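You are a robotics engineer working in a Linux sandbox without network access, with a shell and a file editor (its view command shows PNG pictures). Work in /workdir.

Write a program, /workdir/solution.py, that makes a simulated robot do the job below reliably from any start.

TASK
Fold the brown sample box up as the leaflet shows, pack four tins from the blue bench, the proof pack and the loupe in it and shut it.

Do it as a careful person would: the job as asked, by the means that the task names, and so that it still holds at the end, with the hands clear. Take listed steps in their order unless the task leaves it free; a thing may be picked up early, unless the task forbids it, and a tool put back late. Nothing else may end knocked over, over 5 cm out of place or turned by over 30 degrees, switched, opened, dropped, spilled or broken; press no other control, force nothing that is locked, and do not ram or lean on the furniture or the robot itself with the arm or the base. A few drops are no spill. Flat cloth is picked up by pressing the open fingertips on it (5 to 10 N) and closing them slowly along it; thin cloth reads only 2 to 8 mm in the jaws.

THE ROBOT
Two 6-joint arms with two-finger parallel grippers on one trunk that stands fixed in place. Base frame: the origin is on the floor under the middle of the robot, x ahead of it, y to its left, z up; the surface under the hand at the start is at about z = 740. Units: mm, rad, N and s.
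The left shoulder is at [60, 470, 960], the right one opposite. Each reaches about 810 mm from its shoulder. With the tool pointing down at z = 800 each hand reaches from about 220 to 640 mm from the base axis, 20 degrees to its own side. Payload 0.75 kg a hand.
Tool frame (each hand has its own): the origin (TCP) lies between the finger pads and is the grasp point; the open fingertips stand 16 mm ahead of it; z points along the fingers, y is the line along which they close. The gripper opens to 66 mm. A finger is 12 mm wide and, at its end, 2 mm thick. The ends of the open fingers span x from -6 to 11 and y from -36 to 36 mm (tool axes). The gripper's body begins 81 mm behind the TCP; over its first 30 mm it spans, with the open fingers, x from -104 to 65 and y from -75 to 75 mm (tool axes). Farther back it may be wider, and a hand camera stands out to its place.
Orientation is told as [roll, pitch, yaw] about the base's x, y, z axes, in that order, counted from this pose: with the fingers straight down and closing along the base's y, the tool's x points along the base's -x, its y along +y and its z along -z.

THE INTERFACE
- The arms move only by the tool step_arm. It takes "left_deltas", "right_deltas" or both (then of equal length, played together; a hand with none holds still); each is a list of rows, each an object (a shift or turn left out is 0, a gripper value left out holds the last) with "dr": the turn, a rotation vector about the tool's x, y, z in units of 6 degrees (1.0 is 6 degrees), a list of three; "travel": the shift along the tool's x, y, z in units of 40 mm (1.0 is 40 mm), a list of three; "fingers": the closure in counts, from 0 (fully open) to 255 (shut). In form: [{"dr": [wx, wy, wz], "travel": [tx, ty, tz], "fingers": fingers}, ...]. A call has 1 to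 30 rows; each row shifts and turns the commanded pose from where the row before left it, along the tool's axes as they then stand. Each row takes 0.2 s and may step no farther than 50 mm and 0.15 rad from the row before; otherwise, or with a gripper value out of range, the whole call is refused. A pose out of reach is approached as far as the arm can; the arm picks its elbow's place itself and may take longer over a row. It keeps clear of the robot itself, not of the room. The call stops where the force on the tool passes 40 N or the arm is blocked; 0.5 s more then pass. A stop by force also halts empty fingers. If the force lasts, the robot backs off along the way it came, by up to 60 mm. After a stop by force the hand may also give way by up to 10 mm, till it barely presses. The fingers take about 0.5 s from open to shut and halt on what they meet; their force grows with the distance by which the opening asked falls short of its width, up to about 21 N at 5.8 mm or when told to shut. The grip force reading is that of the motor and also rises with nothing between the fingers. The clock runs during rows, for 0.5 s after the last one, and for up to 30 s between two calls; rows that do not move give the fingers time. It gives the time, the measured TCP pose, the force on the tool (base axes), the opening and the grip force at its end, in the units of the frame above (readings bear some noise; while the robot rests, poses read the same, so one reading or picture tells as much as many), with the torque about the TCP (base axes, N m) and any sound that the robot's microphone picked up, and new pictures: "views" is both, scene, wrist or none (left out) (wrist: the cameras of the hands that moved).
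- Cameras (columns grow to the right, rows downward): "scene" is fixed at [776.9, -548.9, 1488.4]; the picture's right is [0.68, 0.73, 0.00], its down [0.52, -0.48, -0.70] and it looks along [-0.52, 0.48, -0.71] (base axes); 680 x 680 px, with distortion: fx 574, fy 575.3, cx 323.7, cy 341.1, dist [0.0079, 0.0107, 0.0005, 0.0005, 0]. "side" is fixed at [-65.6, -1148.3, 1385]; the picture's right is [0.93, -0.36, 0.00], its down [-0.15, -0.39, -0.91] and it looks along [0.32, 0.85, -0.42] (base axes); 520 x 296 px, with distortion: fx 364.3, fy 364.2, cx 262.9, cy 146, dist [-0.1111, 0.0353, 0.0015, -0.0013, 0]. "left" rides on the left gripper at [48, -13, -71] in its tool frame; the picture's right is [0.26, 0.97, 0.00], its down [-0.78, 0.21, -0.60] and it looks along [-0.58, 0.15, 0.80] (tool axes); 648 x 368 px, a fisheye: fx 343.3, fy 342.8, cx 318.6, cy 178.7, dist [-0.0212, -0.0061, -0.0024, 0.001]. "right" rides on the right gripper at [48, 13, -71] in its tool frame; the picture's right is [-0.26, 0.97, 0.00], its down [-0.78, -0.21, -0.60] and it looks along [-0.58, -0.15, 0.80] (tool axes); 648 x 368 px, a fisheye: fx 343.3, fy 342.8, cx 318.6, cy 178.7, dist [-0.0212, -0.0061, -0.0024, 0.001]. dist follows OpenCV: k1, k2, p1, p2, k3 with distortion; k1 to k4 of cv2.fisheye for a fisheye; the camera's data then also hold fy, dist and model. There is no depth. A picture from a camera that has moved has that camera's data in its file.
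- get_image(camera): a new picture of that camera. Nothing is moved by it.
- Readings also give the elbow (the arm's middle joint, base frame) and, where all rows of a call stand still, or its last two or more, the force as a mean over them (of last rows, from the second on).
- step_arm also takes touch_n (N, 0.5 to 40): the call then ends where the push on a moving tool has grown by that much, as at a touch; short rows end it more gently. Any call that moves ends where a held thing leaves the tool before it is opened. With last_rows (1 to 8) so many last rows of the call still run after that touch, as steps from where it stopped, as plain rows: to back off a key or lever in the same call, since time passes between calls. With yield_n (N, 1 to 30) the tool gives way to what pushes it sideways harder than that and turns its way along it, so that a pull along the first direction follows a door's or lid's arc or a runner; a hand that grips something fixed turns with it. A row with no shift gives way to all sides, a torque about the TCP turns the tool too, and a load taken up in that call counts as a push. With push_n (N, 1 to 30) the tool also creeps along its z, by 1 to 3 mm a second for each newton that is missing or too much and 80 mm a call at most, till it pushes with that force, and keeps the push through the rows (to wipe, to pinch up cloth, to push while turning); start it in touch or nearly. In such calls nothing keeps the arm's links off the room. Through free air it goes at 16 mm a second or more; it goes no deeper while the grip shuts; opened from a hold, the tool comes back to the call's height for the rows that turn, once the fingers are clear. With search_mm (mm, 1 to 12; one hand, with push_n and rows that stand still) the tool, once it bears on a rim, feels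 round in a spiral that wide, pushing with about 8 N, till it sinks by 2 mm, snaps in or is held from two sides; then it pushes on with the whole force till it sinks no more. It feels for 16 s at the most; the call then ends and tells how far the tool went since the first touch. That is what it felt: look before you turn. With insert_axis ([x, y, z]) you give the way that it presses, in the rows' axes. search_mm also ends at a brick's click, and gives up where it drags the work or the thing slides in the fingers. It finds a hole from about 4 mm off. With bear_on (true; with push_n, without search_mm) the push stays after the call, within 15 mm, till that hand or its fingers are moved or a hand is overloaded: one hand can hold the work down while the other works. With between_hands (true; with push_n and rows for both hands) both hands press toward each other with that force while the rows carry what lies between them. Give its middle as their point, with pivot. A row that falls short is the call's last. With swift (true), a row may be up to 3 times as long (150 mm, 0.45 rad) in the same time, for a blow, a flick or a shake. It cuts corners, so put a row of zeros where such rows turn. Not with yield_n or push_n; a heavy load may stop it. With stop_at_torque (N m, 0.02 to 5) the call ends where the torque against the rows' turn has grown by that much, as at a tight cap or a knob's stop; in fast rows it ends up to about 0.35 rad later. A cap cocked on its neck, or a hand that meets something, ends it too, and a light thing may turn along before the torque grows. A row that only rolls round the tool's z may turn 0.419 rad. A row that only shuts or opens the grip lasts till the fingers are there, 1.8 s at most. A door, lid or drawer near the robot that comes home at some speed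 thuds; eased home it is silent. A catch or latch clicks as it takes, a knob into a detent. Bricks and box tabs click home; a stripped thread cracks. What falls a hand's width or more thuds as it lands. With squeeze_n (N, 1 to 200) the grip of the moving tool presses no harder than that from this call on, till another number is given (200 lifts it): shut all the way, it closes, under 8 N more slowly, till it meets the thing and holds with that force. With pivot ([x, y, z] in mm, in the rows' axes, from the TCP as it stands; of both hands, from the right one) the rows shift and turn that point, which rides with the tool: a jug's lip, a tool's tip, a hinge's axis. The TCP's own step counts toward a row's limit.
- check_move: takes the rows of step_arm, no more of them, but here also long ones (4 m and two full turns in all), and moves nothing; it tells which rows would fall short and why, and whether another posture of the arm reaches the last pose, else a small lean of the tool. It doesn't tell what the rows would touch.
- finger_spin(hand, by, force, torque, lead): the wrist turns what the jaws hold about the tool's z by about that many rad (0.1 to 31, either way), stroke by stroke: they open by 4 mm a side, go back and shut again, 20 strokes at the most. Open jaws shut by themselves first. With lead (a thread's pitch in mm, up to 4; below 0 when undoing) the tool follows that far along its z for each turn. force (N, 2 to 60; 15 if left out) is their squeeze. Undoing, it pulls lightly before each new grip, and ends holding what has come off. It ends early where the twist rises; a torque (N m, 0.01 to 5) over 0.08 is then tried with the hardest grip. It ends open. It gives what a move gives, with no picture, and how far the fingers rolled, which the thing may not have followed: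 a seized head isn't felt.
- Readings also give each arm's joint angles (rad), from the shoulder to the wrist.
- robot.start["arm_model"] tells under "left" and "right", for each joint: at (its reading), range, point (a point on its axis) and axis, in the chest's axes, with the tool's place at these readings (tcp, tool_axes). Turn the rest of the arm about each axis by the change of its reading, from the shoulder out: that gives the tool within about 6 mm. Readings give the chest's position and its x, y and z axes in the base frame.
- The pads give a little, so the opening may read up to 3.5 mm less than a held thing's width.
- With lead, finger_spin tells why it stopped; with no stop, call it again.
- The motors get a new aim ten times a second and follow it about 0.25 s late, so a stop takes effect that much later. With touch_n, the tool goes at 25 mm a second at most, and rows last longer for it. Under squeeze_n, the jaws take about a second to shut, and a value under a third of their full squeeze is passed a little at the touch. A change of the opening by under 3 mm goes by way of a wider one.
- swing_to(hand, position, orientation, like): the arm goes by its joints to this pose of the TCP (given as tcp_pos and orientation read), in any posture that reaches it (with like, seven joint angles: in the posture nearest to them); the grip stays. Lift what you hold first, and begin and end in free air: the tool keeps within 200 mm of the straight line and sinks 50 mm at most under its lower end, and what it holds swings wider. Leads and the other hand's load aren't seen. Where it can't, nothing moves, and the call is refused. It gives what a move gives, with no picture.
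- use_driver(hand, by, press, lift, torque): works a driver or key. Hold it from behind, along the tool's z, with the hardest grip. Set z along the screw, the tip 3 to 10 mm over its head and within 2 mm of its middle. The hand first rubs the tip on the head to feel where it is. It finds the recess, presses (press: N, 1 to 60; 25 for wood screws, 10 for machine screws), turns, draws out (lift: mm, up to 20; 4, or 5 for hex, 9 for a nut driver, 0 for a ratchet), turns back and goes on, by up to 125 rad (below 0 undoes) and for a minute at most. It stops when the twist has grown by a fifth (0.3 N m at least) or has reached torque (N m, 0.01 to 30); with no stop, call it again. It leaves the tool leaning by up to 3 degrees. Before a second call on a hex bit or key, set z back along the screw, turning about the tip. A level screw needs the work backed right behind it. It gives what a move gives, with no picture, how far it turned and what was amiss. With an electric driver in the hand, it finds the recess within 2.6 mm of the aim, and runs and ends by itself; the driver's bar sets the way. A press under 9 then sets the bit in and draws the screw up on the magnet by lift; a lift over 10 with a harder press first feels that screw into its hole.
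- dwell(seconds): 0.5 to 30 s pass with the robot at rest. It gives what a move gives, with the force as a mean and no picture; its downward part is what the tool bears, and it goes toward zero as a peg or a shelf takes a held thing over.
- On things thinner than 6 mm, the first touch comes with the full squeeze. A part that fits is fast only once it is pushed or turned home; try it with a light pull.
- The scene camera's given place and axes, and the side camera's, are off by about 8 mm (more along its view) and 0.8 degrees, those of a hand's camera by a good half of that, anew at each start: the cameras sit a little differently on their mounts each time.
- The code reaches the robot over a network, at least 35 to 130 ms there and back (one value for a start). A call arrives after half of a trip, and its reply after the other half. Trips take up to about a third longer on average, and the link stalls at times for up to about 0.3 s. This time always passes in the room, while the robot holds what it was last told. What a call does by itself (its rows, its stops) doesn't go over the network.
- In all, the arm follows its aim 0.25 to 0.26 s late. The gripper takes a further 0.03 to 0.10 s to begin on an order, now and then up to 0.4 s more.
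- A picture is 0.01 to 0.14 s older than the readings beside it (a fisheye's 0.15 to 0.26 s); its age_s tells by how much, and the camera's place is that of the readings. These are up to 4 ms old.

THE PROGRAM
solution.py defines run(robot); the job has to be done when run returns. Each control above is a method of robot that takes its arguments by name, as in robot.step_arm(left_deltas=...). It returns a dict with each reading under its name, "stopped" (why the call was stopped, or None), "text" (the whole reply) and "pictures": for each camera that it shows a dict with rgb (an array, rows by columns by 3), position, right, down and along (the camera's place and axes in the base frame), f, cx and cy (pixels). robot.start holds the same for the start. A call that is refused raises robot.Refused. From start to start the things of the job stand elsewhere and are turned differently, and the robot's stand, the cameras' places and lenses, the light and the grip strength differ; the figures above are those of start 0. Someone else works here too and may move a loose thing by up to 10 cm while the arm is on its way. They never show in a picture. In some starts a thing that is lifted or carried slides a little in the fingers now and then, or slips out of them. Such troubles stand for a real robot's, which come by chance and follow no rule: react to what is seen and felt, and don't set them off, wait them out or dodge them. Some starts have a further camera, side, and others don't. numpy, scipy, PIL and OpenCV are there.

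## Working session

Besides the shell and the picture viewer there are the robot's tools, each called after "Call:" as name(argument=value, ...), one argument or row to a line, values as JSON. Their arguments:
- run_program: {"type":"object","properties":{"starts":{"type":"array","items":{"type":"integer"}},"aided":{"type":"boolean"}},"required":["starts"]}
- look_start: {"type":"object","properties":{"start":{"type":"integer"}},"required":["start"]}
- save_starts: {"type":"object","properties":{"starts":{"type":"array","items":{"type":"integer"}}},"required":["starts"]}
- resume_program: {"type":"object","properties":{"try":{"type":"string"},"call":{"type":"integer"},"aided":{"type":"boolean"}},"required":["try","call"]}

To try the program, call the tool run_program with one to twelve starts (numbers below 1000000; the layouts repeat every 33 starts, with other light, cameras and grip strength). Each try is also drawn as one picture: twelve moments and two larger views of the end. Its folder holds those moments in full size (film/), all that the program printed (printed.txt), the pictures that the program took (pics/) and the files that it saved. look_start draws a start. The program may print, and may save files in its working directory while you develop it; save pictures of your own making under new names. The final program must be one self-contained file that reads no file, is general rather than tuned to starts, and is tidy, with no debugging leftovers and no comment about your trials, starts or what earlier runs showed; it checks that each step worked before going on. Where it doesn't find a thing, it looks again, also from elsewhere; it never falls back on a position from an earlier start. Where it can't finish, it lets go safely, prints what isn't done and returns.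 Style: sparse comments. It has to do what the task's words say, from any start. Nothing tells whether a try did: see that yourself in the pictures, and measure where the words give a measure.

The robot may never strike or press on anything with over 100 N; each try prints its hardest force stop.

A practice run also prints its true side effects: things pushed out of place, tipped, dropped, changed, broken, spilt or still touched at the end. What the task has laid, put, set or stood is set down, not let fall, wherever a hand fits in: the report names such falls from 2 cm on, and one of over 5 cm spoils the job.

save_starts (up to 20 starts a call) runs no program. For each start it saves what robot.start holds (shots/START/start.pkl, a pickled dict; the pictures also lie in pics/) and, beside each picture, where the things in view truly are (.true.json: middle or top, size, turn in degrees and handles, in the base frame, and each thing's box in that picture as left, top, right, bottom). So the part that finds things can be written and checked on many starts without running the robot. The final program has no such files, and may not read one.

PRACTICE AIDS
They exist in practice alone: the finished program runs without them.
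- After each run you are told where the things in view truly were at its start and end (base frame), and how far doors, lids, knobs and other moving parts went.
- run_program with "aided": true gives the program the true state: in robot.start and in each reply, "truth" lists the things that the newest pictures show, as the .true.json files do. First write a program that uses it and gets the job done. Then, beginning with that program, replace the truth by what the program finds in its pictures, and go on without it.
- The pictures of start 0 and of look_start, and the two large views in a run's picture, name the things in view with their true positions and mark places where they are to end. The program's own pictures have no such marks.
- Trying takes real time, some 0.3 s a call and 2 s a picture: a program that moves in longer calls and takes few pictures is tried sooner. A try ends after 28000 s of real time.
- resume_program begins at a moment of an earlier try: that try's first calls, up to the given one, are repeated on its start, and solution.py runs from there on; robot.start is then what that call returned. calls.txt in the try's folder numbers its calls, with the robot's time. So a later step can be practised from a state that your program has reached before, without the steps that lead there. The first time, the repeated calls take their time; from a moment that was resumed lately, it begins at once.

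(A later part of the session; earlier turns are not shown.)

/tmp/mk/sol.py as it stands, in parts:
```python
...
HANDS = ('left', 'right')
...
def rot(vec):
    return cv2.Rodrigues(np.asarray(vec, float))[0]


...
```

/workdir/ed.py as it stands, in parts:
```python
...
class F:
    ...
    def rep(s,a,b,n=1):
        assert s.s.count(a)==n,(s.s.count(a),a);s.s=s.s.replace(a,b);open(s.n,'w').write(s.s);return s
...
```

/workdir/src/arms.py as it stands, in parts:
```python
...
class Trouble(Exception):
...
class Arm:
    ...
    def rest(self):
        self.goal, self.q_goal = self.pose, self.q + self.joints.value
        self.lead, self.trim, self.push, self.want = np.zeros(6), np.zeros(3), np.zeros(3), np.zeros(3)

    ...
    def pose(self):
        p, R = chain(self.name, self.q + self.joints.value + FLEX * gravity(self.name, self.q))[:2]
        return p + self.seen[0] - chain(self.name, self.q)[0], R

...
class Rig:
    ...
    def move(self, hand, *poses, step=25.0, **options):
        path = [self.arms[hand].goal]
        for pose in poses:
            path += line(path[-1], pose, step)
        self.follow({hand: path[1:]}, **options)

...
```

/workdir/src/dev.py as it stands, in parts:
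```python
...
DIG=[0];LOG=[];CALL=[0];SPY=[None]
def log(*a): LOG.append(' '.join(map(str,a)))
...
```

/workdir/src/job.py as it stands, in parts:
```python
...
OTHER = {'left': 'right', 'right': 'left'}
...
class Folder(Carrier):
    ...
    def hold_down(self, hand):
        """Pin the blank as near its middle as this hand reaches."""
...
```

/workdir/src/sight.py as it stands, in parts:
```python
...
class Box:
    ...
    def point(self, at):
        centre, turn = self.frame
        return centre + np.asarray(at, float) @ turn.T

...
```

```bash
cd /workdir && sed -n 420,895p src/job.py
```

```text
        raise Trouble('no ear of the blank is within reach')

    def hold_down(self, hand):
        """Pin the blank as near its middle as this hand reaches."""
        for v, tilt in ((20, 48), (45, 48), (70, 48), (70, 28), (105, 48), (105, 15), (155, 48), (155, 28), (155, 5)):
            point = 0, -v * SIGN[hand], CARD
            pose = self.at(point, pointing(Y * SIGN[hand], tilt))
            if reachable(hand, pose) and reachable(hand, lifted(pose, 77)):
                break
        self.pin(hand, point, tilt=tilt)

    def pinch_ear(self, hand, pose):
        """Close across the ear's width, pressing, so that the inner fingertip sinks into the slit beside it."""
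        arm = self.arms[hand]
        self.hold_down(OTHER[hand])
        self.rig.fly({hand: pose(60, 2)}, opening=54)
        for lean in (2, 3, 1, 2.5):
            self.rig.move(hand, pose(10, lean), step=12, opening=54, hold=1)
            self.rig.settle(hand)
            arm.want = -3 * Z
            self.rig.move(hand, pose(2, lean), step=4, hold=1)
            self.rig.move(hand, opening=0, hold=10, squeeze_n=7.5)
            arm.want = -5 * Z
            self.rig.move(hand, pose(1, 0), step=1, hold=2)
            self.rig.move(hand, hold=3, squeeze_n=200)
            self.rig.press(**{hand: 0})
            if 33 < arm.opening < 41:
                return
            self.rig.move(hand, pose(20, lean), step=4, opening=arm.opening + 4)
        self.turns.reverse()
        raise Trouble('the ear is not in the jaws')

    def slide(self, goal, bent):
        """Draw the blank towards a goal by an ear, and bend its near side there; tells whether that is bent by now."""
        hand, pose, way, swings = self.ear_hold(goal)
        self.let_go(hand)
        self.pinch_ear(hand, partial(pose, way[0]))
        self.stand_by(OTHER[hand])
        self.rig.move(hand, *[pose(place, 5, -3) for place in way], step=8, hold=1)
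        self.box.lay(way[-1])
        if swings and not bent and self.arms[hand].opening > 33:
            bent = self.bend_side(-1, hand)
        self.rig.move(hand, pose(way[-1], 1), step=2)
        # The fingertip may be wedged in the slit, and would take the blank along.
        self.hold_down(OTHER[hand])
        self.rig.move(hand, opening=48, hold=2)
        self.rig.move(hand, pose(way[-1], 60), step=5)
        self.locate(HANDS, {'near side': BENT if bent else (0, 0, 48)})
        return bent

    def bend_side(self, s, hand):
        """Hold a side flat while this hand swings the rest of the box up about their crease; tells if its grip held."""
        hinge, opening = ([s * SIDE, 0, CARD / 2], s * Y), self.arms[hand].opening
        self.pin(OTHER[hand], (s * 114, 55 * SIGN[hand], CARD), opening=10, tilt=25, lean=10 * s)
        self.tip_box(hand, *hinge, 50)
        self.rig.wait(2)
        held = self.arms[hand].opening > opening / 2
        self.tip_box(hand, *hinge, -25)
        self.let_go(OTHER[hand])
        self.tip_box(hand, *hinge, -25)
        return held

    def haul(self):
        """Bring the box within both hands' reach by its near side."""
        if not self.lies_at(self.work):
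            self.stand_by('left')
            self.grab_side('right')
            (p, R), (centre, turn) = self.arms['right'].goal, self.box.frame
            way = np.linspace(self.box.place.value, self.work, 5)
            self.rig.move('right', *[Box(place).pose((p - centre) @ turn, turn.T @ R, 0 * TIP) for place in way],
                          step=8, hold=2)
            self.box.lay(self.work)
            self.locate()

    def raise_side(self, s):
        name, out = SIDES[s] + ' side', s * X
        if self.box[name] >= 76:
            return
        bent = self.box[name] > 32
        if s > 0:
            self.haul()
            if not bent:
                self.let_go('left')
                self.grab_side('right', 32)
                require(self.bend_side(s, 'right'), 'the box slipped from the jaws')
                self.locate(HANDS, {name: BENT})
                self.haul()
        else:
            for _ in range(4):
                if not (bent and self.lies_at(self.near_place(), 2)):
                    bent = self.slide(self.near_place(), bent)
            require(bent, 'its crease is not bent')
        crease, R = np.array([s * SIDE, -36, CARD / 2]), pointing(Y, 25, out, 10)

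        def below(degrees):
            edge = crease + 43.3 * raised(degrees - 2, out)
            return edge + R[:, 2] * min(10.4, (4.5 - edge[2]) / R[2, 2])

        def arc(degrees):
            return crease + 35.3 * raised(degrees, out)

        self.pin('left', (0, 55, CARD), 18)
        first, tip = max(self.box[name], BENT[1]), TIP + X * 6 - s * Y * OPEN / 2
        self.rig.fly({'right': self.at(below(first) + out * 9 + Z * 60, R, tip)}, opening=OPEN)
        go = self.guide('right', R, tip)
        go(below(first) + out * 9, step=10)
        self.rig.settle('right')
        go(below(first), step=4, push=-2 * out, hold=1)
        go(*map(below, np.linspace(first, 76, 7)), step=4, push=1.5 * Z - 4 * out)
        go(arc(85), arc(100), step=6, push=-3.5 * out)
        go(arc(120), arc(143), step=6, push=-2.5 * (out + Z), hold=1)
        go(push=-4 * out - 8.5 * Z, hold=4)
        self.rig.wait(12)
        go(arc(110), arc(80), arc(70) + Z * 45, step=10, push=0)
        self.locate(['right'], {name: (85, 0, 100), SIDES[s] + ' front ear': (-4, -40, 8),
                                SIDES[s] + ' back ear': (-4, -40, 8)})
        require(self.box[name] >= 76, 'it does not stand')

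    def fold_ear(self, su, sv):
        name = SIDES[su] + (' back ear' if sv > 0 else ' front ear')
        hand, top, seconds, enough = ('left', 155, 8, 65) if sv > 0 else ('right', 110, 0, 38)
        self.haul()
        self.let_go(hand)
        if sv > 0:
            self.pin('right', (0, -72, CARD))
        else:
            self.pin('left', (0, 68, CARD), opening=40)

        def pose(degrees, up=0):
            ear = raised(degrees, sv * Y, -su * X)
            tilt = np.interp(degrees, [90, 150], [15 * (su > 0), -8]) * (sv > 0)
            R = axes_of(-raised(tilt, Z, ear), np.cross(ear, Z) * su)
            return self.at([su * SIDE, sv * EAR, 27 + up] + ear * 42, R)

        first, rest = max(self.box[name], min(self.box[name] + 22, 14)), 0.56 * top
        self.rig.fly({hand: pose(first, 50)}, opening=OPEN)
        self.rig.move(hand, pose(first), step=15)
        self.clamp(hand, 1, 5, 'the ear')
        self.rig.move(hand, *map(pose, np.linspace(first, top, 10)[1:]), hold=1)
        self.rig.wait(seconds)
        held = self.arms[hand].opening >= 1
        self.rig.move(hand, *map(pose, np.linspace(top, rest, 5)[1:]))
        self.rig.move(hand, opening=25, hold=1)
        self.rig.move(hand, pose(rest, 50))
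        self.locate([hand], {name: (rest if held else 0, -40, 96)})
        require(self.box[name] >= enough, 'it does not stay in')

    def raise_front(self):
        """Stand the front wall up, and break the crease at its top between the fingers."""
        def below(degrees, off=0, up=0):
            lean = np.interp(degrees, [10, 74], [45, 10])
            _, v, z = [0, -END - off, CARD / 2 + up] + 92.3 * raised(degrees, -Y) + 18 * raised(lean - 90)
            return v, z, -lean, OPEN

        if self.box['top'] > 38:
            return
        self.haul()
        self.let_go('right')
        first = max(self.box['front'] - 14, 10)
        if self.box['front'] < 14:
            self.grab_side('left')
            self.tip_box('left', SIDE * X, Y, 14)
        self.rig.fly({'right': self.jaw_pose(0, *below(first, 32, 60), -1)}, opening=OPEN)
        self.jaws('right', [below(first, 32, 8)], side=-1, step=12)
        self.rig.settle('right')
        self.jaws('right', [below(first, 0, 1)], side=-1)
        if self.box['front'] < 14:
            self.tip_box('left', SIDE * X, Y, -14)
        self.pin('left', (0, 68, CARD), opening=40)
        self.arms['right'].want = 2 * Y + Z
        self.jaws('right', map(below, np.linspace(first, 74, 7)[1:]), side=-1, step=6)
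        self.arms['right'].want = 1.5 * Y
        self.jaws('right', [(-84.4, 85.6, -10, OPEN)], side=-1, step=6, hold=1)
        self.jaws('right', [(-85, 60, -5, 40), (-85, 42, 0, 10)], side=-1, hold=1)

        def under_crease(degrees, lean, opening=10):
            _, v, z = [0, -END, CARD / 2] + 40 * raised(degrees, -Y) + CARD / 2 * raised(degrees + 90, -Y)
            return v, z, lean, opening

        self.arms['right'].want = -2 * (Y + Z)
        self.jaws('right', [under_crease(70, 10), under_crease(45, 20), under_crease(15, 30)])
        self.rig.wait(5)
        self.arms['right'].want = np.zeros(3)
        self.jaws('right', [under_crease(17, 28, 14), under_crease(45, 10, 14)])
        self.jaws('right', [(-95, 70, 5, 30), (-95, 105, 0, 30)], step=10)
        self.locate(['right'], {'front': (35, 0, 96), 'top': (49, 0, 96)})
        require(self.box['front'] > 15 and self.box['top'] > 25, 'it does not stand')

    def roll_inner_wall(self):
        """One finger turns the inner wall over and down; the other then meets the front wall from outside."""
        def behind(front, off=0):
            _, v, z = [0, -END - off, CARD / 2] + 45.4 * raised(front, -Y) + 37 * raised(front + fold + 14 - off, -Y)
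            return v, z, -15, OPEN

        arm, first, fold = self.arms['right'], self.box['front'], self.box['top'] + self.box['inner']
        self.pin('left', (0, 68, CARD), opening=40)
        self.rig.clicks = 0
        self.rig.fly({'right': lifted(self.jaw_pose(0, *behind(first, 14)), 45)}, opening=OPEN)
        self.jaws('right', [behind(first, 14)], step=12)
        self.jaws('right', [*map(behind, np.linspace(first, max(first, 122 - fold), 5)), (-57, 60, -15, OPEN)])
        arm.want = -3 * Z
        self.jaws('right', [(-54, 53, -15, OPEN)], step=3)
        keys = [(-56, 48, -15, OPEN), (-60, 45, -15, OPEN), (-52, 43, -12, 48), (-46, 38, -9, 43), (-47, 26, -4, 38),
                (-53, 16, 0, 31), (-55, 9, 0, 27)]
        for push in (5, 7, 10):
            arm.want = -push * Z
            self.jaws('right', keys, step=3, hold=2)
            arm.want, self.arms['left'].want, keys = -2 * Z, -10 * Z, keys[-1:]
            self.jaws('right', [(-72, 9, 0, 11)], step=2.5)
            self.rig.move('right', opening=0, hold=3)
            if arm.opening < 11:
                break
        require(2 * CARD < arm.opening < 11, 'it does not close on the ears')
        self.rig.move('right', opening=16, hold=2)
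        self.rig.press(right=0)
        for name in ('front', 'top', 'inner', 'near side', 'far side', 'near front ear', 'far front ear'):
            self.box.expect(name, 90, 2)

    def seat_tabs(self, u):
        """Press on the top of the double wall."""
        arm, top, go = self.arms['right'], WALL_TOP + [u, 1, 1], self.guide('right', pointing(Y))
        self.rig.fly({'right': self.at(top + Z * 25, pointing(Y))}, opening=0)
        go(top + Z * 7, step=8)
        self.rig.settle('right')
        go(top, step=4)
        for force in (6, 12, 20):
            go(push=-force * Z, hold=4)
            require(arm.pose[0][2] > arm.goal[0][2] - 6, 'the wall does not stand')
        self.rig.press(right=0)
        go(top + Z * 45)

    def drag_tabs(self):
        """Pinched and drawn down, the inner wall takes its tabs into the slots."""
        go = self.guide('right', pointing(X))
        for height, squeeze in ((20, 14), (16, 11), (22, 11), (14, 9)):
            if self.rig.clicks < 2:
                go([0, -EAR, height + 7], [0, -EAR, height], step=8, hold=1)
                go(opening=0, hold=4)
                if self.arms['right'].opening < 11:
                    go(hold=2, squeeze_n=squeeze)
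                    go(push=-24 * Z, hold=13)
                    self.rig.press(right=0)
                go(opening=15, hold=2, squeeze_n=200)
        go(opening=38, hold=2)
        go([0, -EAR, 85], step=15)
        require(self.rig.clicks, 'its tabs do not click into their slots')

    def lock_front(self):
        self.haul()
        self.let_go('right')
        if self.box['front'] <= 80 or self.box['top'] + self.box['inner'] < 150:
            self.roll_inner_wall()
        else:
            self.rig.fly({'right': self.at([0, -EAR, 80], pointing(X))}, opening=50)
        self.drag_tabs()
        for u in (0, -50, 50):
            if u == 0 or self.rig.clicks < 2:
                self.seat_tabs(u)
        self.locate(['right'], {'front': (90, 0, 96)})
        require(self.box['front'] > 80, 'it springs open again')

    def raise_back(self):
        """Tip the box towards its front, which lifts the lid's edge off the bench, and get a finger under it."""
        if self.box['back'] > 30:
            return
        self.haul()
        self.let_go('left')
        self.rig.fly({'left': self.jaw_pose(0, 335, 110, 45, OPEN)}, opening=OPEN)
        self.grab_front()
        self.rig.press(right=-3 * Z)

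        def swing(*keys, radius=205, step=12):
            self.jaws('left', [(*on_lid(angle, 0, radius - WALL)[1:], lean, min(OPEN, 36 + lean))
                               for angle, lean in keys], step=step)

        self.jaws('left', [(335, 30, 45, OPEN)], step=20)
        self.tip_box('right', -83 * Y, X, 15)
        self.jaws('left', [(295, 20, 45, OPEN)], step=8)
        self.tip_box('right', -83 * Y, X, -15)
        self.rig.press(right=-15 * Z)
        swing((15, 45), (30, 45), (45, 40), (60, 30), (80, 15), (100, 5))
        self.rig.wait(8)
        swing((75, 15), (55, 35), (42, 35), step=25)
        swing((44, 35), radius=270, step=25)
        self.box.expect('lid', 0, 3)
        self.box.expect('flap', 0, 5)
        self.locate(['left'], {'back': (43, 0, 96)})
        require(self.box['back'] > 30, 'it does not stand')

    def crease(self, name, pose, top, enough, away):
        """Take a panel of the raised lid in the left jaws, bend it well past square and let it spring back."""
        first, rest = max(self.box[name], 0), 0.57 * top
        self.rig.fly({'left': backed(pose(first), away)}, opening=OPEN)
        self.rig.move('left', pose(first), step=15)
        self.clamp('left', 1, 5, 'it')
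        self.rig.move('left', *map(pose, np.linspace(first, top, 10)[1:]), hold=1)
        self.rig.wait(6)
        held = self.arms['left'].opening >= 1
        self.rig.move('left', *map(pose, np.linspace(top, rest, 5)[1:]))
        self.rig.move('left', opening=35, hold=2)
        self.rig.move('left', backed(pose(rest), away))
        self.locate(['left'], {'back': (self.box['back'], 0, 96), name: (rest, rest - 16, rest + 8) if held else (0, 0, 96)})
        require(self.box[name] > enough, 'it does not stay in')

    def fold_wing(self, s):
        name, back, lid = SIDES[s] + ' wing', self.box['back'], self.box['lid']

        def pose(degrees):
            wing = partial(raised, flat=s * X, up=raised(back + lid + 90))
            fingers = -raised(np.interp(degrees, [50, 135], [0, 28]), raised(back + lid), wing(degrees))
            return self.at(on_lid(back, lid, 104, s * WING) + 21 * wing(degrees), axes_of(fingers, -wing(degrees + 90)))

        if self.box[name] <= 55:
            self.grab_front()
            self.rig.press(right=-15 * Z)
            self.crease(name, pose, 138, 55, 110)

    def fold_flap(self):
        start = self.box['back'] + 0.77 * self.box['lid']

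        def pose(degrees):
            back = np.interp(degrees, [0, 130], [start, 15])
            point = on_lid(back, 0, LID) + 8 * raised(back + degrees)
            return self.at(point, pointing(X, 0, Y, 90 - back - degrees))

        if self.box['flap'] <= 58:
            self.pin('right', WALL_TOP + X * 10, 12)
            self.crease('flap', pose, 130, 58, 70)
        self.locate(['right'])
        self.haul()

    def corner(self, slope, lean, u, along, swing, dip, finger, lift=0.0, opening=OPEN):
        """One fingertip on the lid; the other lies 'swing' degrees round from its front and 'dip' degrees under it."""
        normal = raised(slope - 90)
        other = raised(-dip, raised(swing, raised(slope), X), normal)
        R = axes_of(other * (raised(lean) @ other) - raised(lean), -other * finger)
        point = on_lid(90, slope - 90, along, u) + (CARD / 2 + lift + 6 * abs(R[:, 0] @ normal)) * normal
        return self.at(point, R, TIP + Y * finger * opening / 2)

    def far_wing(self, slope, inset, along=95, swing=90, dip=20, lift=0):
        return self.corner(slope, np.interp(slope, [131, 153], [41, 50]), 31.5 - inset, along, swing, dip, 1, lift)

    def near_wing(self, slope, inset, lift=2):
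        return self.corner(slope, np.interp(slope, [131, 152], [85, 100]), inset - 31.5, 105, -90, 20, -1, lift)

    def tuck_wings(self, slope):
        """Swing the lid over, and lower it with both wings pressed in; the left hand stays on it."""
        def behind(slope, along=125):
            back = min(slope, 90)
            return *(on_lid(back, slope - back, along) - CARD / 2 * raised(slope + 90))[1:], 45, OPEN

        rig, left, right, far_wing, near_wing = self.rig, *self.arms.values(), self.far_wing, self.near_wing
        if slope < 95:
            self.haul()
            self.pin('right', WALL_TOP + X * 10, 12)
            rig.fly({'left': self.jaw_pose(-10, 300, 200, 20, OPEN)})
            self.jaws('left', [behind(max(slope - 5, 5), 190)], u=-10, step=25)
            self.jaws('left', [behind(max(slope - 5, 5)), behind(slope + 15)], u=-10, step=14)
            self.jaws('left', [behind(angle) for angle in np.linspace(slope + 30, 131, 6)], u=38, step=12)
            rig.move('left', far_wing(131, -7, 125, 0, -8), far_wing(131, -7, 120, 45, -8),
                     far_wing(131, -12, 110, 90, -8), far_wing(131, -12))
            self.holds.pop('right')
            rig.press(right=0)
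            rig.move('right', self.at([0, -120, 75], pointing(Y, 40)), self.at([-70, -120, 190], pointing(Y, 10)))
        else:
            rig.fly({'left': far_wing(131, -12, lift=70), 'right': self.at([-70, -120, 190], pointing(Y, 10))})
            rig.move('left', far_wing(131, -12), step=10)
        rig.move('right', near_wing(131, -12, 50))
        rig.move('right', near_wing(131, -12), step=10)
        left.want, right.want = -3 * X, 3 * X
        rig.together((far_wing(131, 4), near_wing(131, 4)), hold=1)
        rig.together(*[(far_wing(angle, 4), near_wing(angle, 4)) for angle in (138, 146, 153)])
        require(left.pose[0][2] < left.goal[0][2] + 9, 'a wing is caught on a side wall')
        left.want, right.want = np.zeros(3), np.zeros(3)
        rig.together((far_wing(153, -10), near_wing(153, -10)))
        rig.move('right', near_wing(153, -10, 60))

    def shut(self):
        def flap(slope, inset, lift=0, dip=22, opening=54):
            return self.corner(slope, slope - 80, -30, 104.5 - inset, 0, dip, -1, lift, opening)

        rig, left, right = self.rig, *self.arms.values()
        self.locate(HANDS, {'back': (self.box['back'], 0, 96), 'lid': (self.box['lid'], 0, 96)})
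        wings_out = self.box['back'] + self.box['lid'] < 137
        if wings_out:
            self.tuck_wings(self.box['back'] + 0.75 * self.box['lid'])
            self.locate(['right'], {'back': (90, 80, 96), 'lid': (62, 48, 72)})
        rig.fly({'right': flap(151, -22, 60)}, opening=54)
        rig.move('right', flap(151, -22, 20), step=10)
        rig.settle('right')
        rig.move('right', flap(155, -22), step=6)
        go = self.guide('left', pointing(Y, -40), TIP + X * 6)
        if wings_out:
            rig.move('left', self.far_wing(153, -10, lift=25), step=8)
            rig.move('left', backed(left.goal, 40))
            go([40, 90, 110], [0, 115, 70])
        else:
            rig.fly({'left': self.at([0, 120, 90], pointing(Y, -40))})
        go([-30, 100, 27], step=12)
        rig.settle('left')
        go([-30, 84, 27], step=4)

        left.want, right.want = -1.5 * Y, 1.5 * Y
        rig.move('right', flap(158, -18), flap(159, 5), step=5, hold=1)
        right.want = 1.5 * Y - 3 * Z
        rig.move('right', flap(166, 5), flap(171, 5), flap(173, 5, 0, 19), step=4, hold=1)
        require(right.pose[0][2] < right.goal[0][2] + 7, 'the flap is caught on the front wall')
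        right.want = -3 * Z
        rig.move('right', flap(175, 3, 0, 10, OPEN), flap(178, 3, 0, 0, OPEN), step=4, opening=OPEN)
        left.want = np.zeros(3)
        rig.move('right', flap(180, 3, 0, -10, OPEN), step=5)
        require(right.pose[0][2] < right.goal[0][2] + 10, 'the lid does not go down')
        rig.press(right=-8 * Z)
        rig.wait(10)
        rig.press(right=0)
        rig.together((self.at([0, 130, 80], pointing(Y, -40)), lifted(right.goal, 90)), step=20)
        rig.wait(3)
        for name in ('far wing', 'near wing', 'flap', 'far back ear', 'near back ear'):
            self.box.expect(name, 90, 1)
        self.locate(HANDS, {'lid': (90, 0, 96), 'back': (86, 72, 96)})
        require(self.box['back'] + self.box['lid'] > 175, 'the lid springs up again')

    def steps(self):
        yield 'find the blank and the things', self.survey, ()
        yield 'make room round the blank', self.make_room, None
        for s, side in SIDES.items():
            yield f'raise the {side} side', partial(self.raise_side, s), [side + ' side']
        for (sv, end), (su, side) in itertools.product(((1, 'back'), (-1, 'front')), SIDES.items()):
            yield f'fold the {side} {end} ear in', partial(self.fold_ear, su, sv), [f'{side} {end} ear']
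        yield 'raise the front wall', self.raise_front, ['front', 'top']
        yield 'roll the inner wall over', self.lock_front, ['front', 'top', 'inner']
        yield 'raise the back wall', self.raise_back, ['back']
        for s in (1, -1):
            yield f'fold the {SIDES[s]} wing in', partial(self.fold_wing, s), ['back', SIDES[s] + ' wing']
        yield 'fold the flap in', self.fold_flap, ['back', 'flap']
        total = sum(WANTED.values())
        for count in range(1, total + 1):
            yield f'pack thing {count} of {total}', partial(self.pack, count), None
        yield 'shut the lid', self.shut, ['back', 'lid']

    def look_again(self, creases):
        """After a mishap: the box with the creases that were being worked, or else the loose things."""
        self.retreat()
        if self.bench:
            self.locate(HANDS, {name: (self.box[name], 0, 96) for name in creases or ()})
        if creases is None:
            if self.box['front'] > 80:
                self.turns.reverse()
                self.packed = self.look_inside(self.turns[0])
            self.scan()

    def insist(self, what, step, creases):
        for attempt in range(TRIES):
            try:
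                if attempt:
                    self.look_again(creases)
                step()
                return True
            except Trouble as trouble:
                print(f'Could not {what}: {trouble}')
        return False


def run(robot):
    folder = Folder(robot)
    steps = list(folder.steps())
    while steps and folder.insist(*steps[0]):
        steps.pop(0)
    if steps:
        try:
            folder.retreat()
        except Trouble as trouble:
            print(f'Could not draw the hands back: {trouble}')
        print('Not done: ' + '; '.join(step[0] for step in steps))
    else:
        print('The box is folded, packed and shut.')
```

```bash
cd /workdir; cat mk.py; cat src/dev.py; cat exp/r2.py
```

```text
# mk.py final | mk.py [last=N] [tries=N] [run=047_start33 step=K]
import sys,pickle,base64
o=dict(a.split('=') for a in sys.argv[1:] if '=' in a)
s=''.join(open(f'src/{f}.py').read() for f in('kin','arms','sight','things','bench','job'))
if 'final' not in sys.argv:
    st=None
    if 'run' in o:
        call,b=pickle.load(open(f"runs/{o['run']}/states.pkl",'rb'))[int(o['step'])];st=base64.b64encode(b);print('resume at call',call)
    s+=open('src/dev.py').read()+f"STATE={st!r}\nLAST={o.get('last',99)}\nSPIED=[{o.get('spy','')}]\n"+(f"TRIES={o['tries']}\n" if 'tries' in o else '')
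    AT=None
    if 'at' in o:
        J=[j for j in pickle.load(open(f"runs/{o.get('jrun',o['run'])}/jrec.pkl",'rb')) if j[0]==int(o['at'])][0];AT=base64.b64encode(pickle.dumps(J));print('resume at',J[0])
    s+=f"AT={AT!r}\n"
    if 'add' in o: s+=open(o['add']).read()
open('solution.py','w').write(s)


import pickle,base64,zlib,traceback,sys,time
np.set_printoptions(suppress=True,linewidth=200)
DIG=[0];LOG=[];CALL=[0];SPY=[None]
def log(*a): LOG.append(' '.join(map(str,a)))
def f1(v): return '('+','.join('%.1f'%x for x in v)+')'
def f0(v): return '('+','.join('%.0f'%x for x in v)+')'
TN={'back wall':'back','lid':'lid','lid flap':'flap','inner wall':'inner','front wall':'front','wall top':'top','left lid wing':'nw','right lid wing':'fw','left side':'ns','right side':'fs','left back ear':'nbe','right back ear':'fbe','left front ear':'nfe','right front ear':'ffe'}
def short(n): return n if ' ' not in n else ''.join(w[0] for w in n.split())
def truthline(reply):
    T=reply.get('truth') or []
    o=' '.join(sorted({'%s=%.*f'%(TN.get(t['name'][17:],t['name']),DIG[0],t['now']) for t in T if abs(t.get('now',0))>1.9}))
    b=['box %d %d %d y%d t%d'%(*t['centre'],t['yaw'],t['tilt']) for t in T if t['name']=='brown sample box'][:1]
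    return ' '.join(b+[o])
def run(robot):
    mock=type(robot).__name__=='Mock'
    g=Folder(robot);states={};first=0
    if STATE:
        class U(pickle.Unpickler):
            def persistent_load(s,n): return globals()[n]
        first,CALL[0],d=U(__import__('io').BytesIO(zlib.decompress(base64.b64decode(STATE)))).load();vars(g).update(d);g.rig.arms=g.arms;g.fixtures=Room(g.bench,None,[])
        for a in g.arms.values(): a.read(robot.start)
        if AT:
            J=pickle.loads(base64.b64decode(AT));CALL[0]=J[0]
            for a,j in zip(g.arms.values(),J[3]):
                _,a.aim,a.lead,a.push,a.trim,a.q_goal=j[:6];a.want=a.push;p,R=chain(a.name,a.q_goal)[:2];a.goal=p-a.trim,R;a.asked=a.opening;a.stale=False
    take=g.rig.take
    def take2(reply):
        take(reply);CALL[0]+=1
        JREC.append((CALL[0],reply['time_s'],bool(reply['stopped']),[(a.q,a.aim,a.lead,a.push,a.trim,a.q_goal,a.seen,reply[h+'_ft_force']) for h,a in g.arms.items()]))
        fr=[f for f in traceback.extract_stack() if hasattr(Folder,f.name) and f.name not in('insist','__init__')]
        s='%d %.0fs %s'%(CALL[0],reply['time_s'],'>'.join('%s:%d'%(f.name,f.lineno-getattr(Folder,f.name).__code__.co_firstlineno) for f in fr[-2:]))
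        for h,a in g.arms.items():
            key=(tuple(a.goal[0].round(1)),a.asked,tuple(a.want))
            if g.box and getattr(a,'last',None)!=key:
                c,B=g.box.frame;t=lambda P:B.T@(P[0]+P[1]@TIP-c)
                s+=' %s%s e%s F%s w%.1f'%(h[0].upper(),f0(t(a.goal)),f1(t(a.pose)-t(a.goal)),f0(reply[h+'_ft_force']),a.opening)
            elif np.linalg.norm(reply[h+'_ft_force'])>30: s+=' %s!F%s'%(h[0].upper(),f0(reply[h+'_ft_force']))
            a.last=key
        if reply.get('heard'): s+=' HEARD '+str(reply['heard'])
        if reply['stopped']: s+=' STOP '+reply['stopped'][:70]
        for k in reply:
            if 'out of reach' in k: s+=' SHORT '+k+str(reply[k])[:200]
        if SPY[0] and reply.get('pictures'): s+=' | '+truthline(reply)
        log(s)
    g.rig.take=take2
    send=g.rig.send
    g.rig.send=lambda p,o,**k:send(p,o,**({'views':SPY[0]} if SPY[0] and not mock else {})|k)
    loc=g.locate
    def locate(*a,**k):
        V=loc(*a,**k)
        log('  LOC',f1(g.box.place.value*[1,1,57.3]),' '.join(sorted('%s=%.0f'%(short(n),g.box[n]) for n in NAMES if abs(g.box[n])>1.9)),'mis %.3f'%misfit(g.box,V),[len(v.misses) for v in V])
        log('  TRU',truthline(g.rig.reply))
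        REC.append((CALL[0],a,k,dump(g.box),{n:({q:w for q,w in p.items() if q!='rgb'}) for n,p in g.rig.reply['pictures'].items()},{q:w for q,w in g.rig.reply.items() if q not in('pictures','text')}))
        return V
    def dump(o):
        class P(pickle.Pickler):
            def persistent_id(s,x): return x.__name__ if isinstance(x,type) and x.__name__ in('Box','Unknown','Arm','Camera','Bench','Thing','Room') else None
        b=__import__('io').BytesIO();P(b,2).dump(o);return zlib.compress(b.getvalue())
    REC=[];JREC=[]
    if mock: robot.attach(g,globals())
    else: g.locate=locate
    steps=list(g.steps())
    try:
        for i,st in list(enumerate(steps))[first:LAST]:
            states[i]=mock or (CALL[0],dump((i,CALL[0],{k:v for k,v in vars(g).items() if k not in('rig','fixtures') and not callable(v)})))
            log('STEP',i,st[0],'call',CALL[0]);SPY[0]='scene' if i in SPIED else None
            def step():
                try: st[1]()
                except Trouble as e: log('  TROUBLE',e);raise
            ok=g.insist(st[0],step,st[2])
            if i<2 or st[2] is None:
                log('  THINGS',' '.join(t.kind[0]+f0(t.xy)+'%.2f'%t.score for t in g.things),'PACKED',' '.join(t.kind[0]+f0(t.xy)+'%.2f'%t.score for t in g.packed))
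            if i==0 and ok: log('  CAL',*[f1(np.degrees(a.joints.value)) for a in g.arms.values()],'edge',g.bench.edge,'box',f1(g.box.place.value*[1,1,57.3]),truthline(g.rig.reply))
            if not ok: print('FAILED',i,st[0]);break
        else: print('END OK %.0f s'%g.rig.reply['time_s'])
    except Exception as e:
        print('EXC',repr(e)[:200]);log(traceback.format_exc())
        if mock: raise
    if not mock:
        open('log.txt','w').write('\n'.join(LOG)+'\n');pickle.dump(states,open('states.pkl','wb'));pickle.dump(REC,open('rec.pkl','wb'));pickle.dump(JREC,open('jrec.pkl','wb'))
def raise_side(self,s):
    SPY[0]='both';DIG[0]=1
    arm=self.arms['right'];arm.asked=0;p0=arm.goal
    self.box.lay(self.box.place.value)
    log('KEY open');self.rig.move('right',opening=48,hold=2)
    for z in (3,6,9,12,16):
        log('KEY',z);self.rig.move('right',lifted(p0,z),step=3,hold=2)
    raise Trouble('end')
Folder.raise_side=raise_side
```

```bash
cd /workdir
ls runs | tail -14; grep -n -A32 "slide:1[0-9]" runs/066_start127/log.txt | cut -c1-190 | head -90; cat runs/067*/log.txt | cut -c1-200
```

```text
065_start129
065_start130
065_start131
065_start132
066_start104
066_start107
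066_start111
066_start112
066_start121
066_start125
066_start126
066_start127
066_start132
067_start127
79:73 159s raise_side:16>slide:10 R(119,-93,4) e(-1.5,1.4,0.7) F(-15,-8,5) w38.1
80-74 162s hold_down:7>pin:5 L(0,16,84) e(-2.3,1.7,-4.5) F(-8,7,4) w65.6
81-75 164s hold_down:7>pin:7 L(0,16,15) e(-3.0,2.1,-4.3) F(-7,7,6) w65.6
82-76 165s hold_down:7>pin:8
83-77 166s hold_down:7>pin:8
84-78 167s hold_down:7>pin:8
85-79 168s hold_down:7>pin:9 L(0,16,7) e(-0.1,-0.1,0.8) F(-8,6,6) w65.6
86-80 170s hold_down:7>pin:10 L(0,16,7) e(3.8,-0.6,0.1) F(-4,4,26) w65.6
87:81 171s raise_side:16>slide:13 R(119,-93,4) e(0.1,-0.6,0.5) F(-14,-8,5) w48.3
88:82 173s raise_side:16>slide:14 R(119,-93,63) e(-3.4,-4.1,-56.2) F(-4,-2,1) w48.3 STOP stopped in row 6 (right hand): the force on the tool passed its limit 
89-  TROUBLE stopped in row 6 (right hand): the force on the tool passed its limit at 40 N (the readings are from after the stop); the commanded pose is now the measured one
90-83 174s look_again:2>retreat:6 L(4,15,7) e(-0.1,-0.0,0.1) F(4,-3,2) w65.6 R(115,-97,7) e(-1.0,-0.9,-2.4) F(-6,-3,5) w48.1
91-84 178s look_again:2>retreat:11 L(-18,85,187) e(-0.0,1.5,-3.4) F(2,-3,-7) w65.6
92-85 180s look_again:2>retreat:12 L(-72,286,219) e(0.5,-1.7,0.8) F(9,-5,-1) w65.6
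93-86 181s look_again:2>retreat:13
94-87 182s look_again:2>retreat:6 R(115,-97,7) e(-3.6,-0.4,-2.4) F(-4,-4,9) w60.5
95-88 185s look_again:2>retreat:11 R(92,-149,185) e(2.4,1.3,-3.7) F(3,2,-7) w62.1
96-89 188s look_again:2>retreat:12 R(-72,-294,219) e(1.0,1.2,1.4) F(10,4,0) w65.9 HEARD thud
97-90 188s look_again:2>retreat:13
98-91 190s locate:2>look:2
99-  LOC (382.4,-103.6,-15.2) ns=8 mis 0.049 [114, 110, 193]
100-  TRU box 382 -101 751 y-15 t4 
101-92 195s hold_down:7>pin:5 L(-0,16,84) e(-3.5,-0.3,-2.1) F(-10,12,4) w65.6
102-93 196s hold_down:7>pin:7 L(0,16,15) e(-2.3,-1.5,0.2) F(-10,11,8) w65.3
103-94 197s hold_down:7>pin:8
104-95 198s hold_down:7>pin:8
105-96 199s hold_down:7>pin:8
106-97 200s hold_down:7>pin:9 L(0,16,7) e(2.7,-2.6,6.3) F(-10,10,9) w65.1
107-98 202s hold_down:7>pin:10 L(0,16,7) e(3.7,-2.2,4.1) F(-4,3,26) w65.3
108-99 204s slide:4>pinch_ear:4 R(119,-93,63) e(-0.4,-0.8,1.1) F(-9,-3,4) w54.0
109-100 206s slide:4>pinch_ear:6 R(119,-93,13) e(2.1,1.1,9.0) F(-10,-6,19) w52.7
110-101 207s slide:4>pinch_ear:7
111-102 208s slide:4>pinch_ear:7
112-103 209s slide:4>pinch_ear:7
113-104 210s slide:4>pinch_ear:9 R(119,-93,5) e(4.8,2.8,15.7) F(-10,-6,33) w52.9
114-105 218s slide:4>pinch_ear:10 R(119,-93,5) e(18.3,0.1,15.7) F(9,-0,27) w16.2
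115-106 220s slide:4>pinch_ear:12 R(119,-93,4) e(17.0,-0.6,16.9) F(14,1,15) w16.2
116-107 221s slide:4>pinch_ear:13
117-108 222s slide:4>pinch_ear:14 R(119,-93,4) e(16.4,-1.8,17.5) F(2,-1,16) w12.2
118-109 224s slide:4>pinch_ear:17 R(119,-93,23) e(3.4,-6.6,-2.4) F(3,0,-6) w17.0
119-110 225s slide:4>pinch_ear:6 R(119,-93,13) e(5.6,-1.3,8.4) F(-11,-7,21) w53.2
120-111 225s slide:4>pinch_ear:7
STEP 2 raise the near side call 80
KEY open
81 171s raise_side:4 L(-60,-26,7) e(4.4,0.5,-0.1) F(-2,2,25) w65.6 R(81,-104,4) e(0.4,-0.5,0.5) F(-15,-8,5) w48.3 | box 429 9 741 y-1 t0 
KEY 3
82 173s raise_side:6 R(81,-104,7) e(-0.1,-0.5,-1.4) F(12,7,-10) w47.8 | box 429 9 741 y-1 t0 ffe=3.9 front=2.7
KEY 6
83 174s raise_side:6 R(81,-104,10) e(0.4,-0.4,-3.8) F(20,11,-11) w48.1 | box 429 9 741 y-1 t0 ffe=5.5 front=2.7
KEY 9
84 176s raise_side:6 R(81,-104,13) e(0.7,0.2,3.6) F(16,8,-6) w48.3 | box 429 9 741 y-1 t0 
KEY 12
85 177s raise_side:6 R(81,-104,16) e(0.4,-0.1,1.9) F(16,8,-8) w48.3 | box 429 9 741 y-1 t0 
KEY 16
86 179s raise_side:6 R(81,-104,20) e(0.4,0.1,1.4) F(15,8,-7) w48.3 | box 429 9 741 y-1 t0 
  TROUBLE end
```

```bash
cd /workdir && python3 - <<'E'
from ed import F
f=F('job')
f.rep('''        self.rig.move(hand, pose(way[-1], 1), step=2)
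        # The fingertip may be wedged in the slit, and would take the blank along.
        self.hold_down(OTHER[hand])
        self.rig.move(hand, opening=48, hold=2)
        self.rig.move(hand, pose(way[-1], 60), step=5)
''','''        self.rig.move(hand, pose(way[-1], 1), step=2)
        self.release_ear(hand)
''')
f.rep('''    def slide(self, goal, bent):
''','''    def release_ear(self, hand):
        """The fingertip may be wedged in the slit and would take the blank along: ease it out while that is held."""
        arm, (p, R) = self.arms[hand], self.arms[hand].goal
        self.hold_down(OTHER[hand])
        self.rig.move(hand, opening=44, hold=2)
        for height, twist in ((12, 0), (14, 0.05), (16, -0.05), (18, 0.1), (20, -0.1), (22, 0)):
            self.rig.move(hand, (p + Z * height, R @ rot((Y + Z) * twist)), step=1, hold=4)
            if arm.pose[0][2] > arm.goal[0][2] - 4:
                break
        self.rig.move(hand, (p + Z * 60, R), step=8)

    def slide(self, goal, bent):
''')
f.rep('''        """Draw both hands out of whatever they are in, the way the fingers point."""
        self.holds = {}
        for hand, arm in self.arms.items():
            arm.rest()
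        for hand, arm in self.arms.items():
            self.rig.move(''','''        """Draw both hands out of whatever they are in, the way the fingers point; one that pins the box goes last."""
        pins, self.holds = [hand for hand, hold in self.holds.items() if hold[-1]], {}
        for hand in set(HANDS) - set(pins):
            self.arms[hand].rest()
        for hand in sorted(HANDS, key=pins.count):
            arm = self.arms[hand]
            arm.rest()
            self.rig.move(''')
E
cat > exp/r2.py <<'E'
def raise_side(self,s):
    SPY[0]='scene';DIG[0]=1
    arm=self.arms['right'];arm.asked=0
    self.hold_down=lambda h:None
    log('KEY open');self.release_ear('right')
    raise Trouble('end')
Folder.raise_side=raise_side
E
python3 mk.py run=066_start127 step=2 at=80 tries=1 add=exp/r2.py; cat ed.py
```

```text
resume at call 52
resume at 80
import os
class F:
    def __init__(s,n): s.n=n if '.' in n else f'src/{n}.py';s.n=os.path.join('/workdir',s.n);s.s=open(s.n).read()
    def rep(s,a,b,n=1):
        assert s.s.count(a)==n,(s.s.count(a),a);s.s=s.s.replace(a,b);open(s.n,'w').write(s.s);return s
    def cut(s,a,b,new):
        i=s.s.index(a);j=s.s.index(b,i);s.s=s.s[:i]+new+s.s[j:];open(s.n,'w').write(s.s);return s
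```

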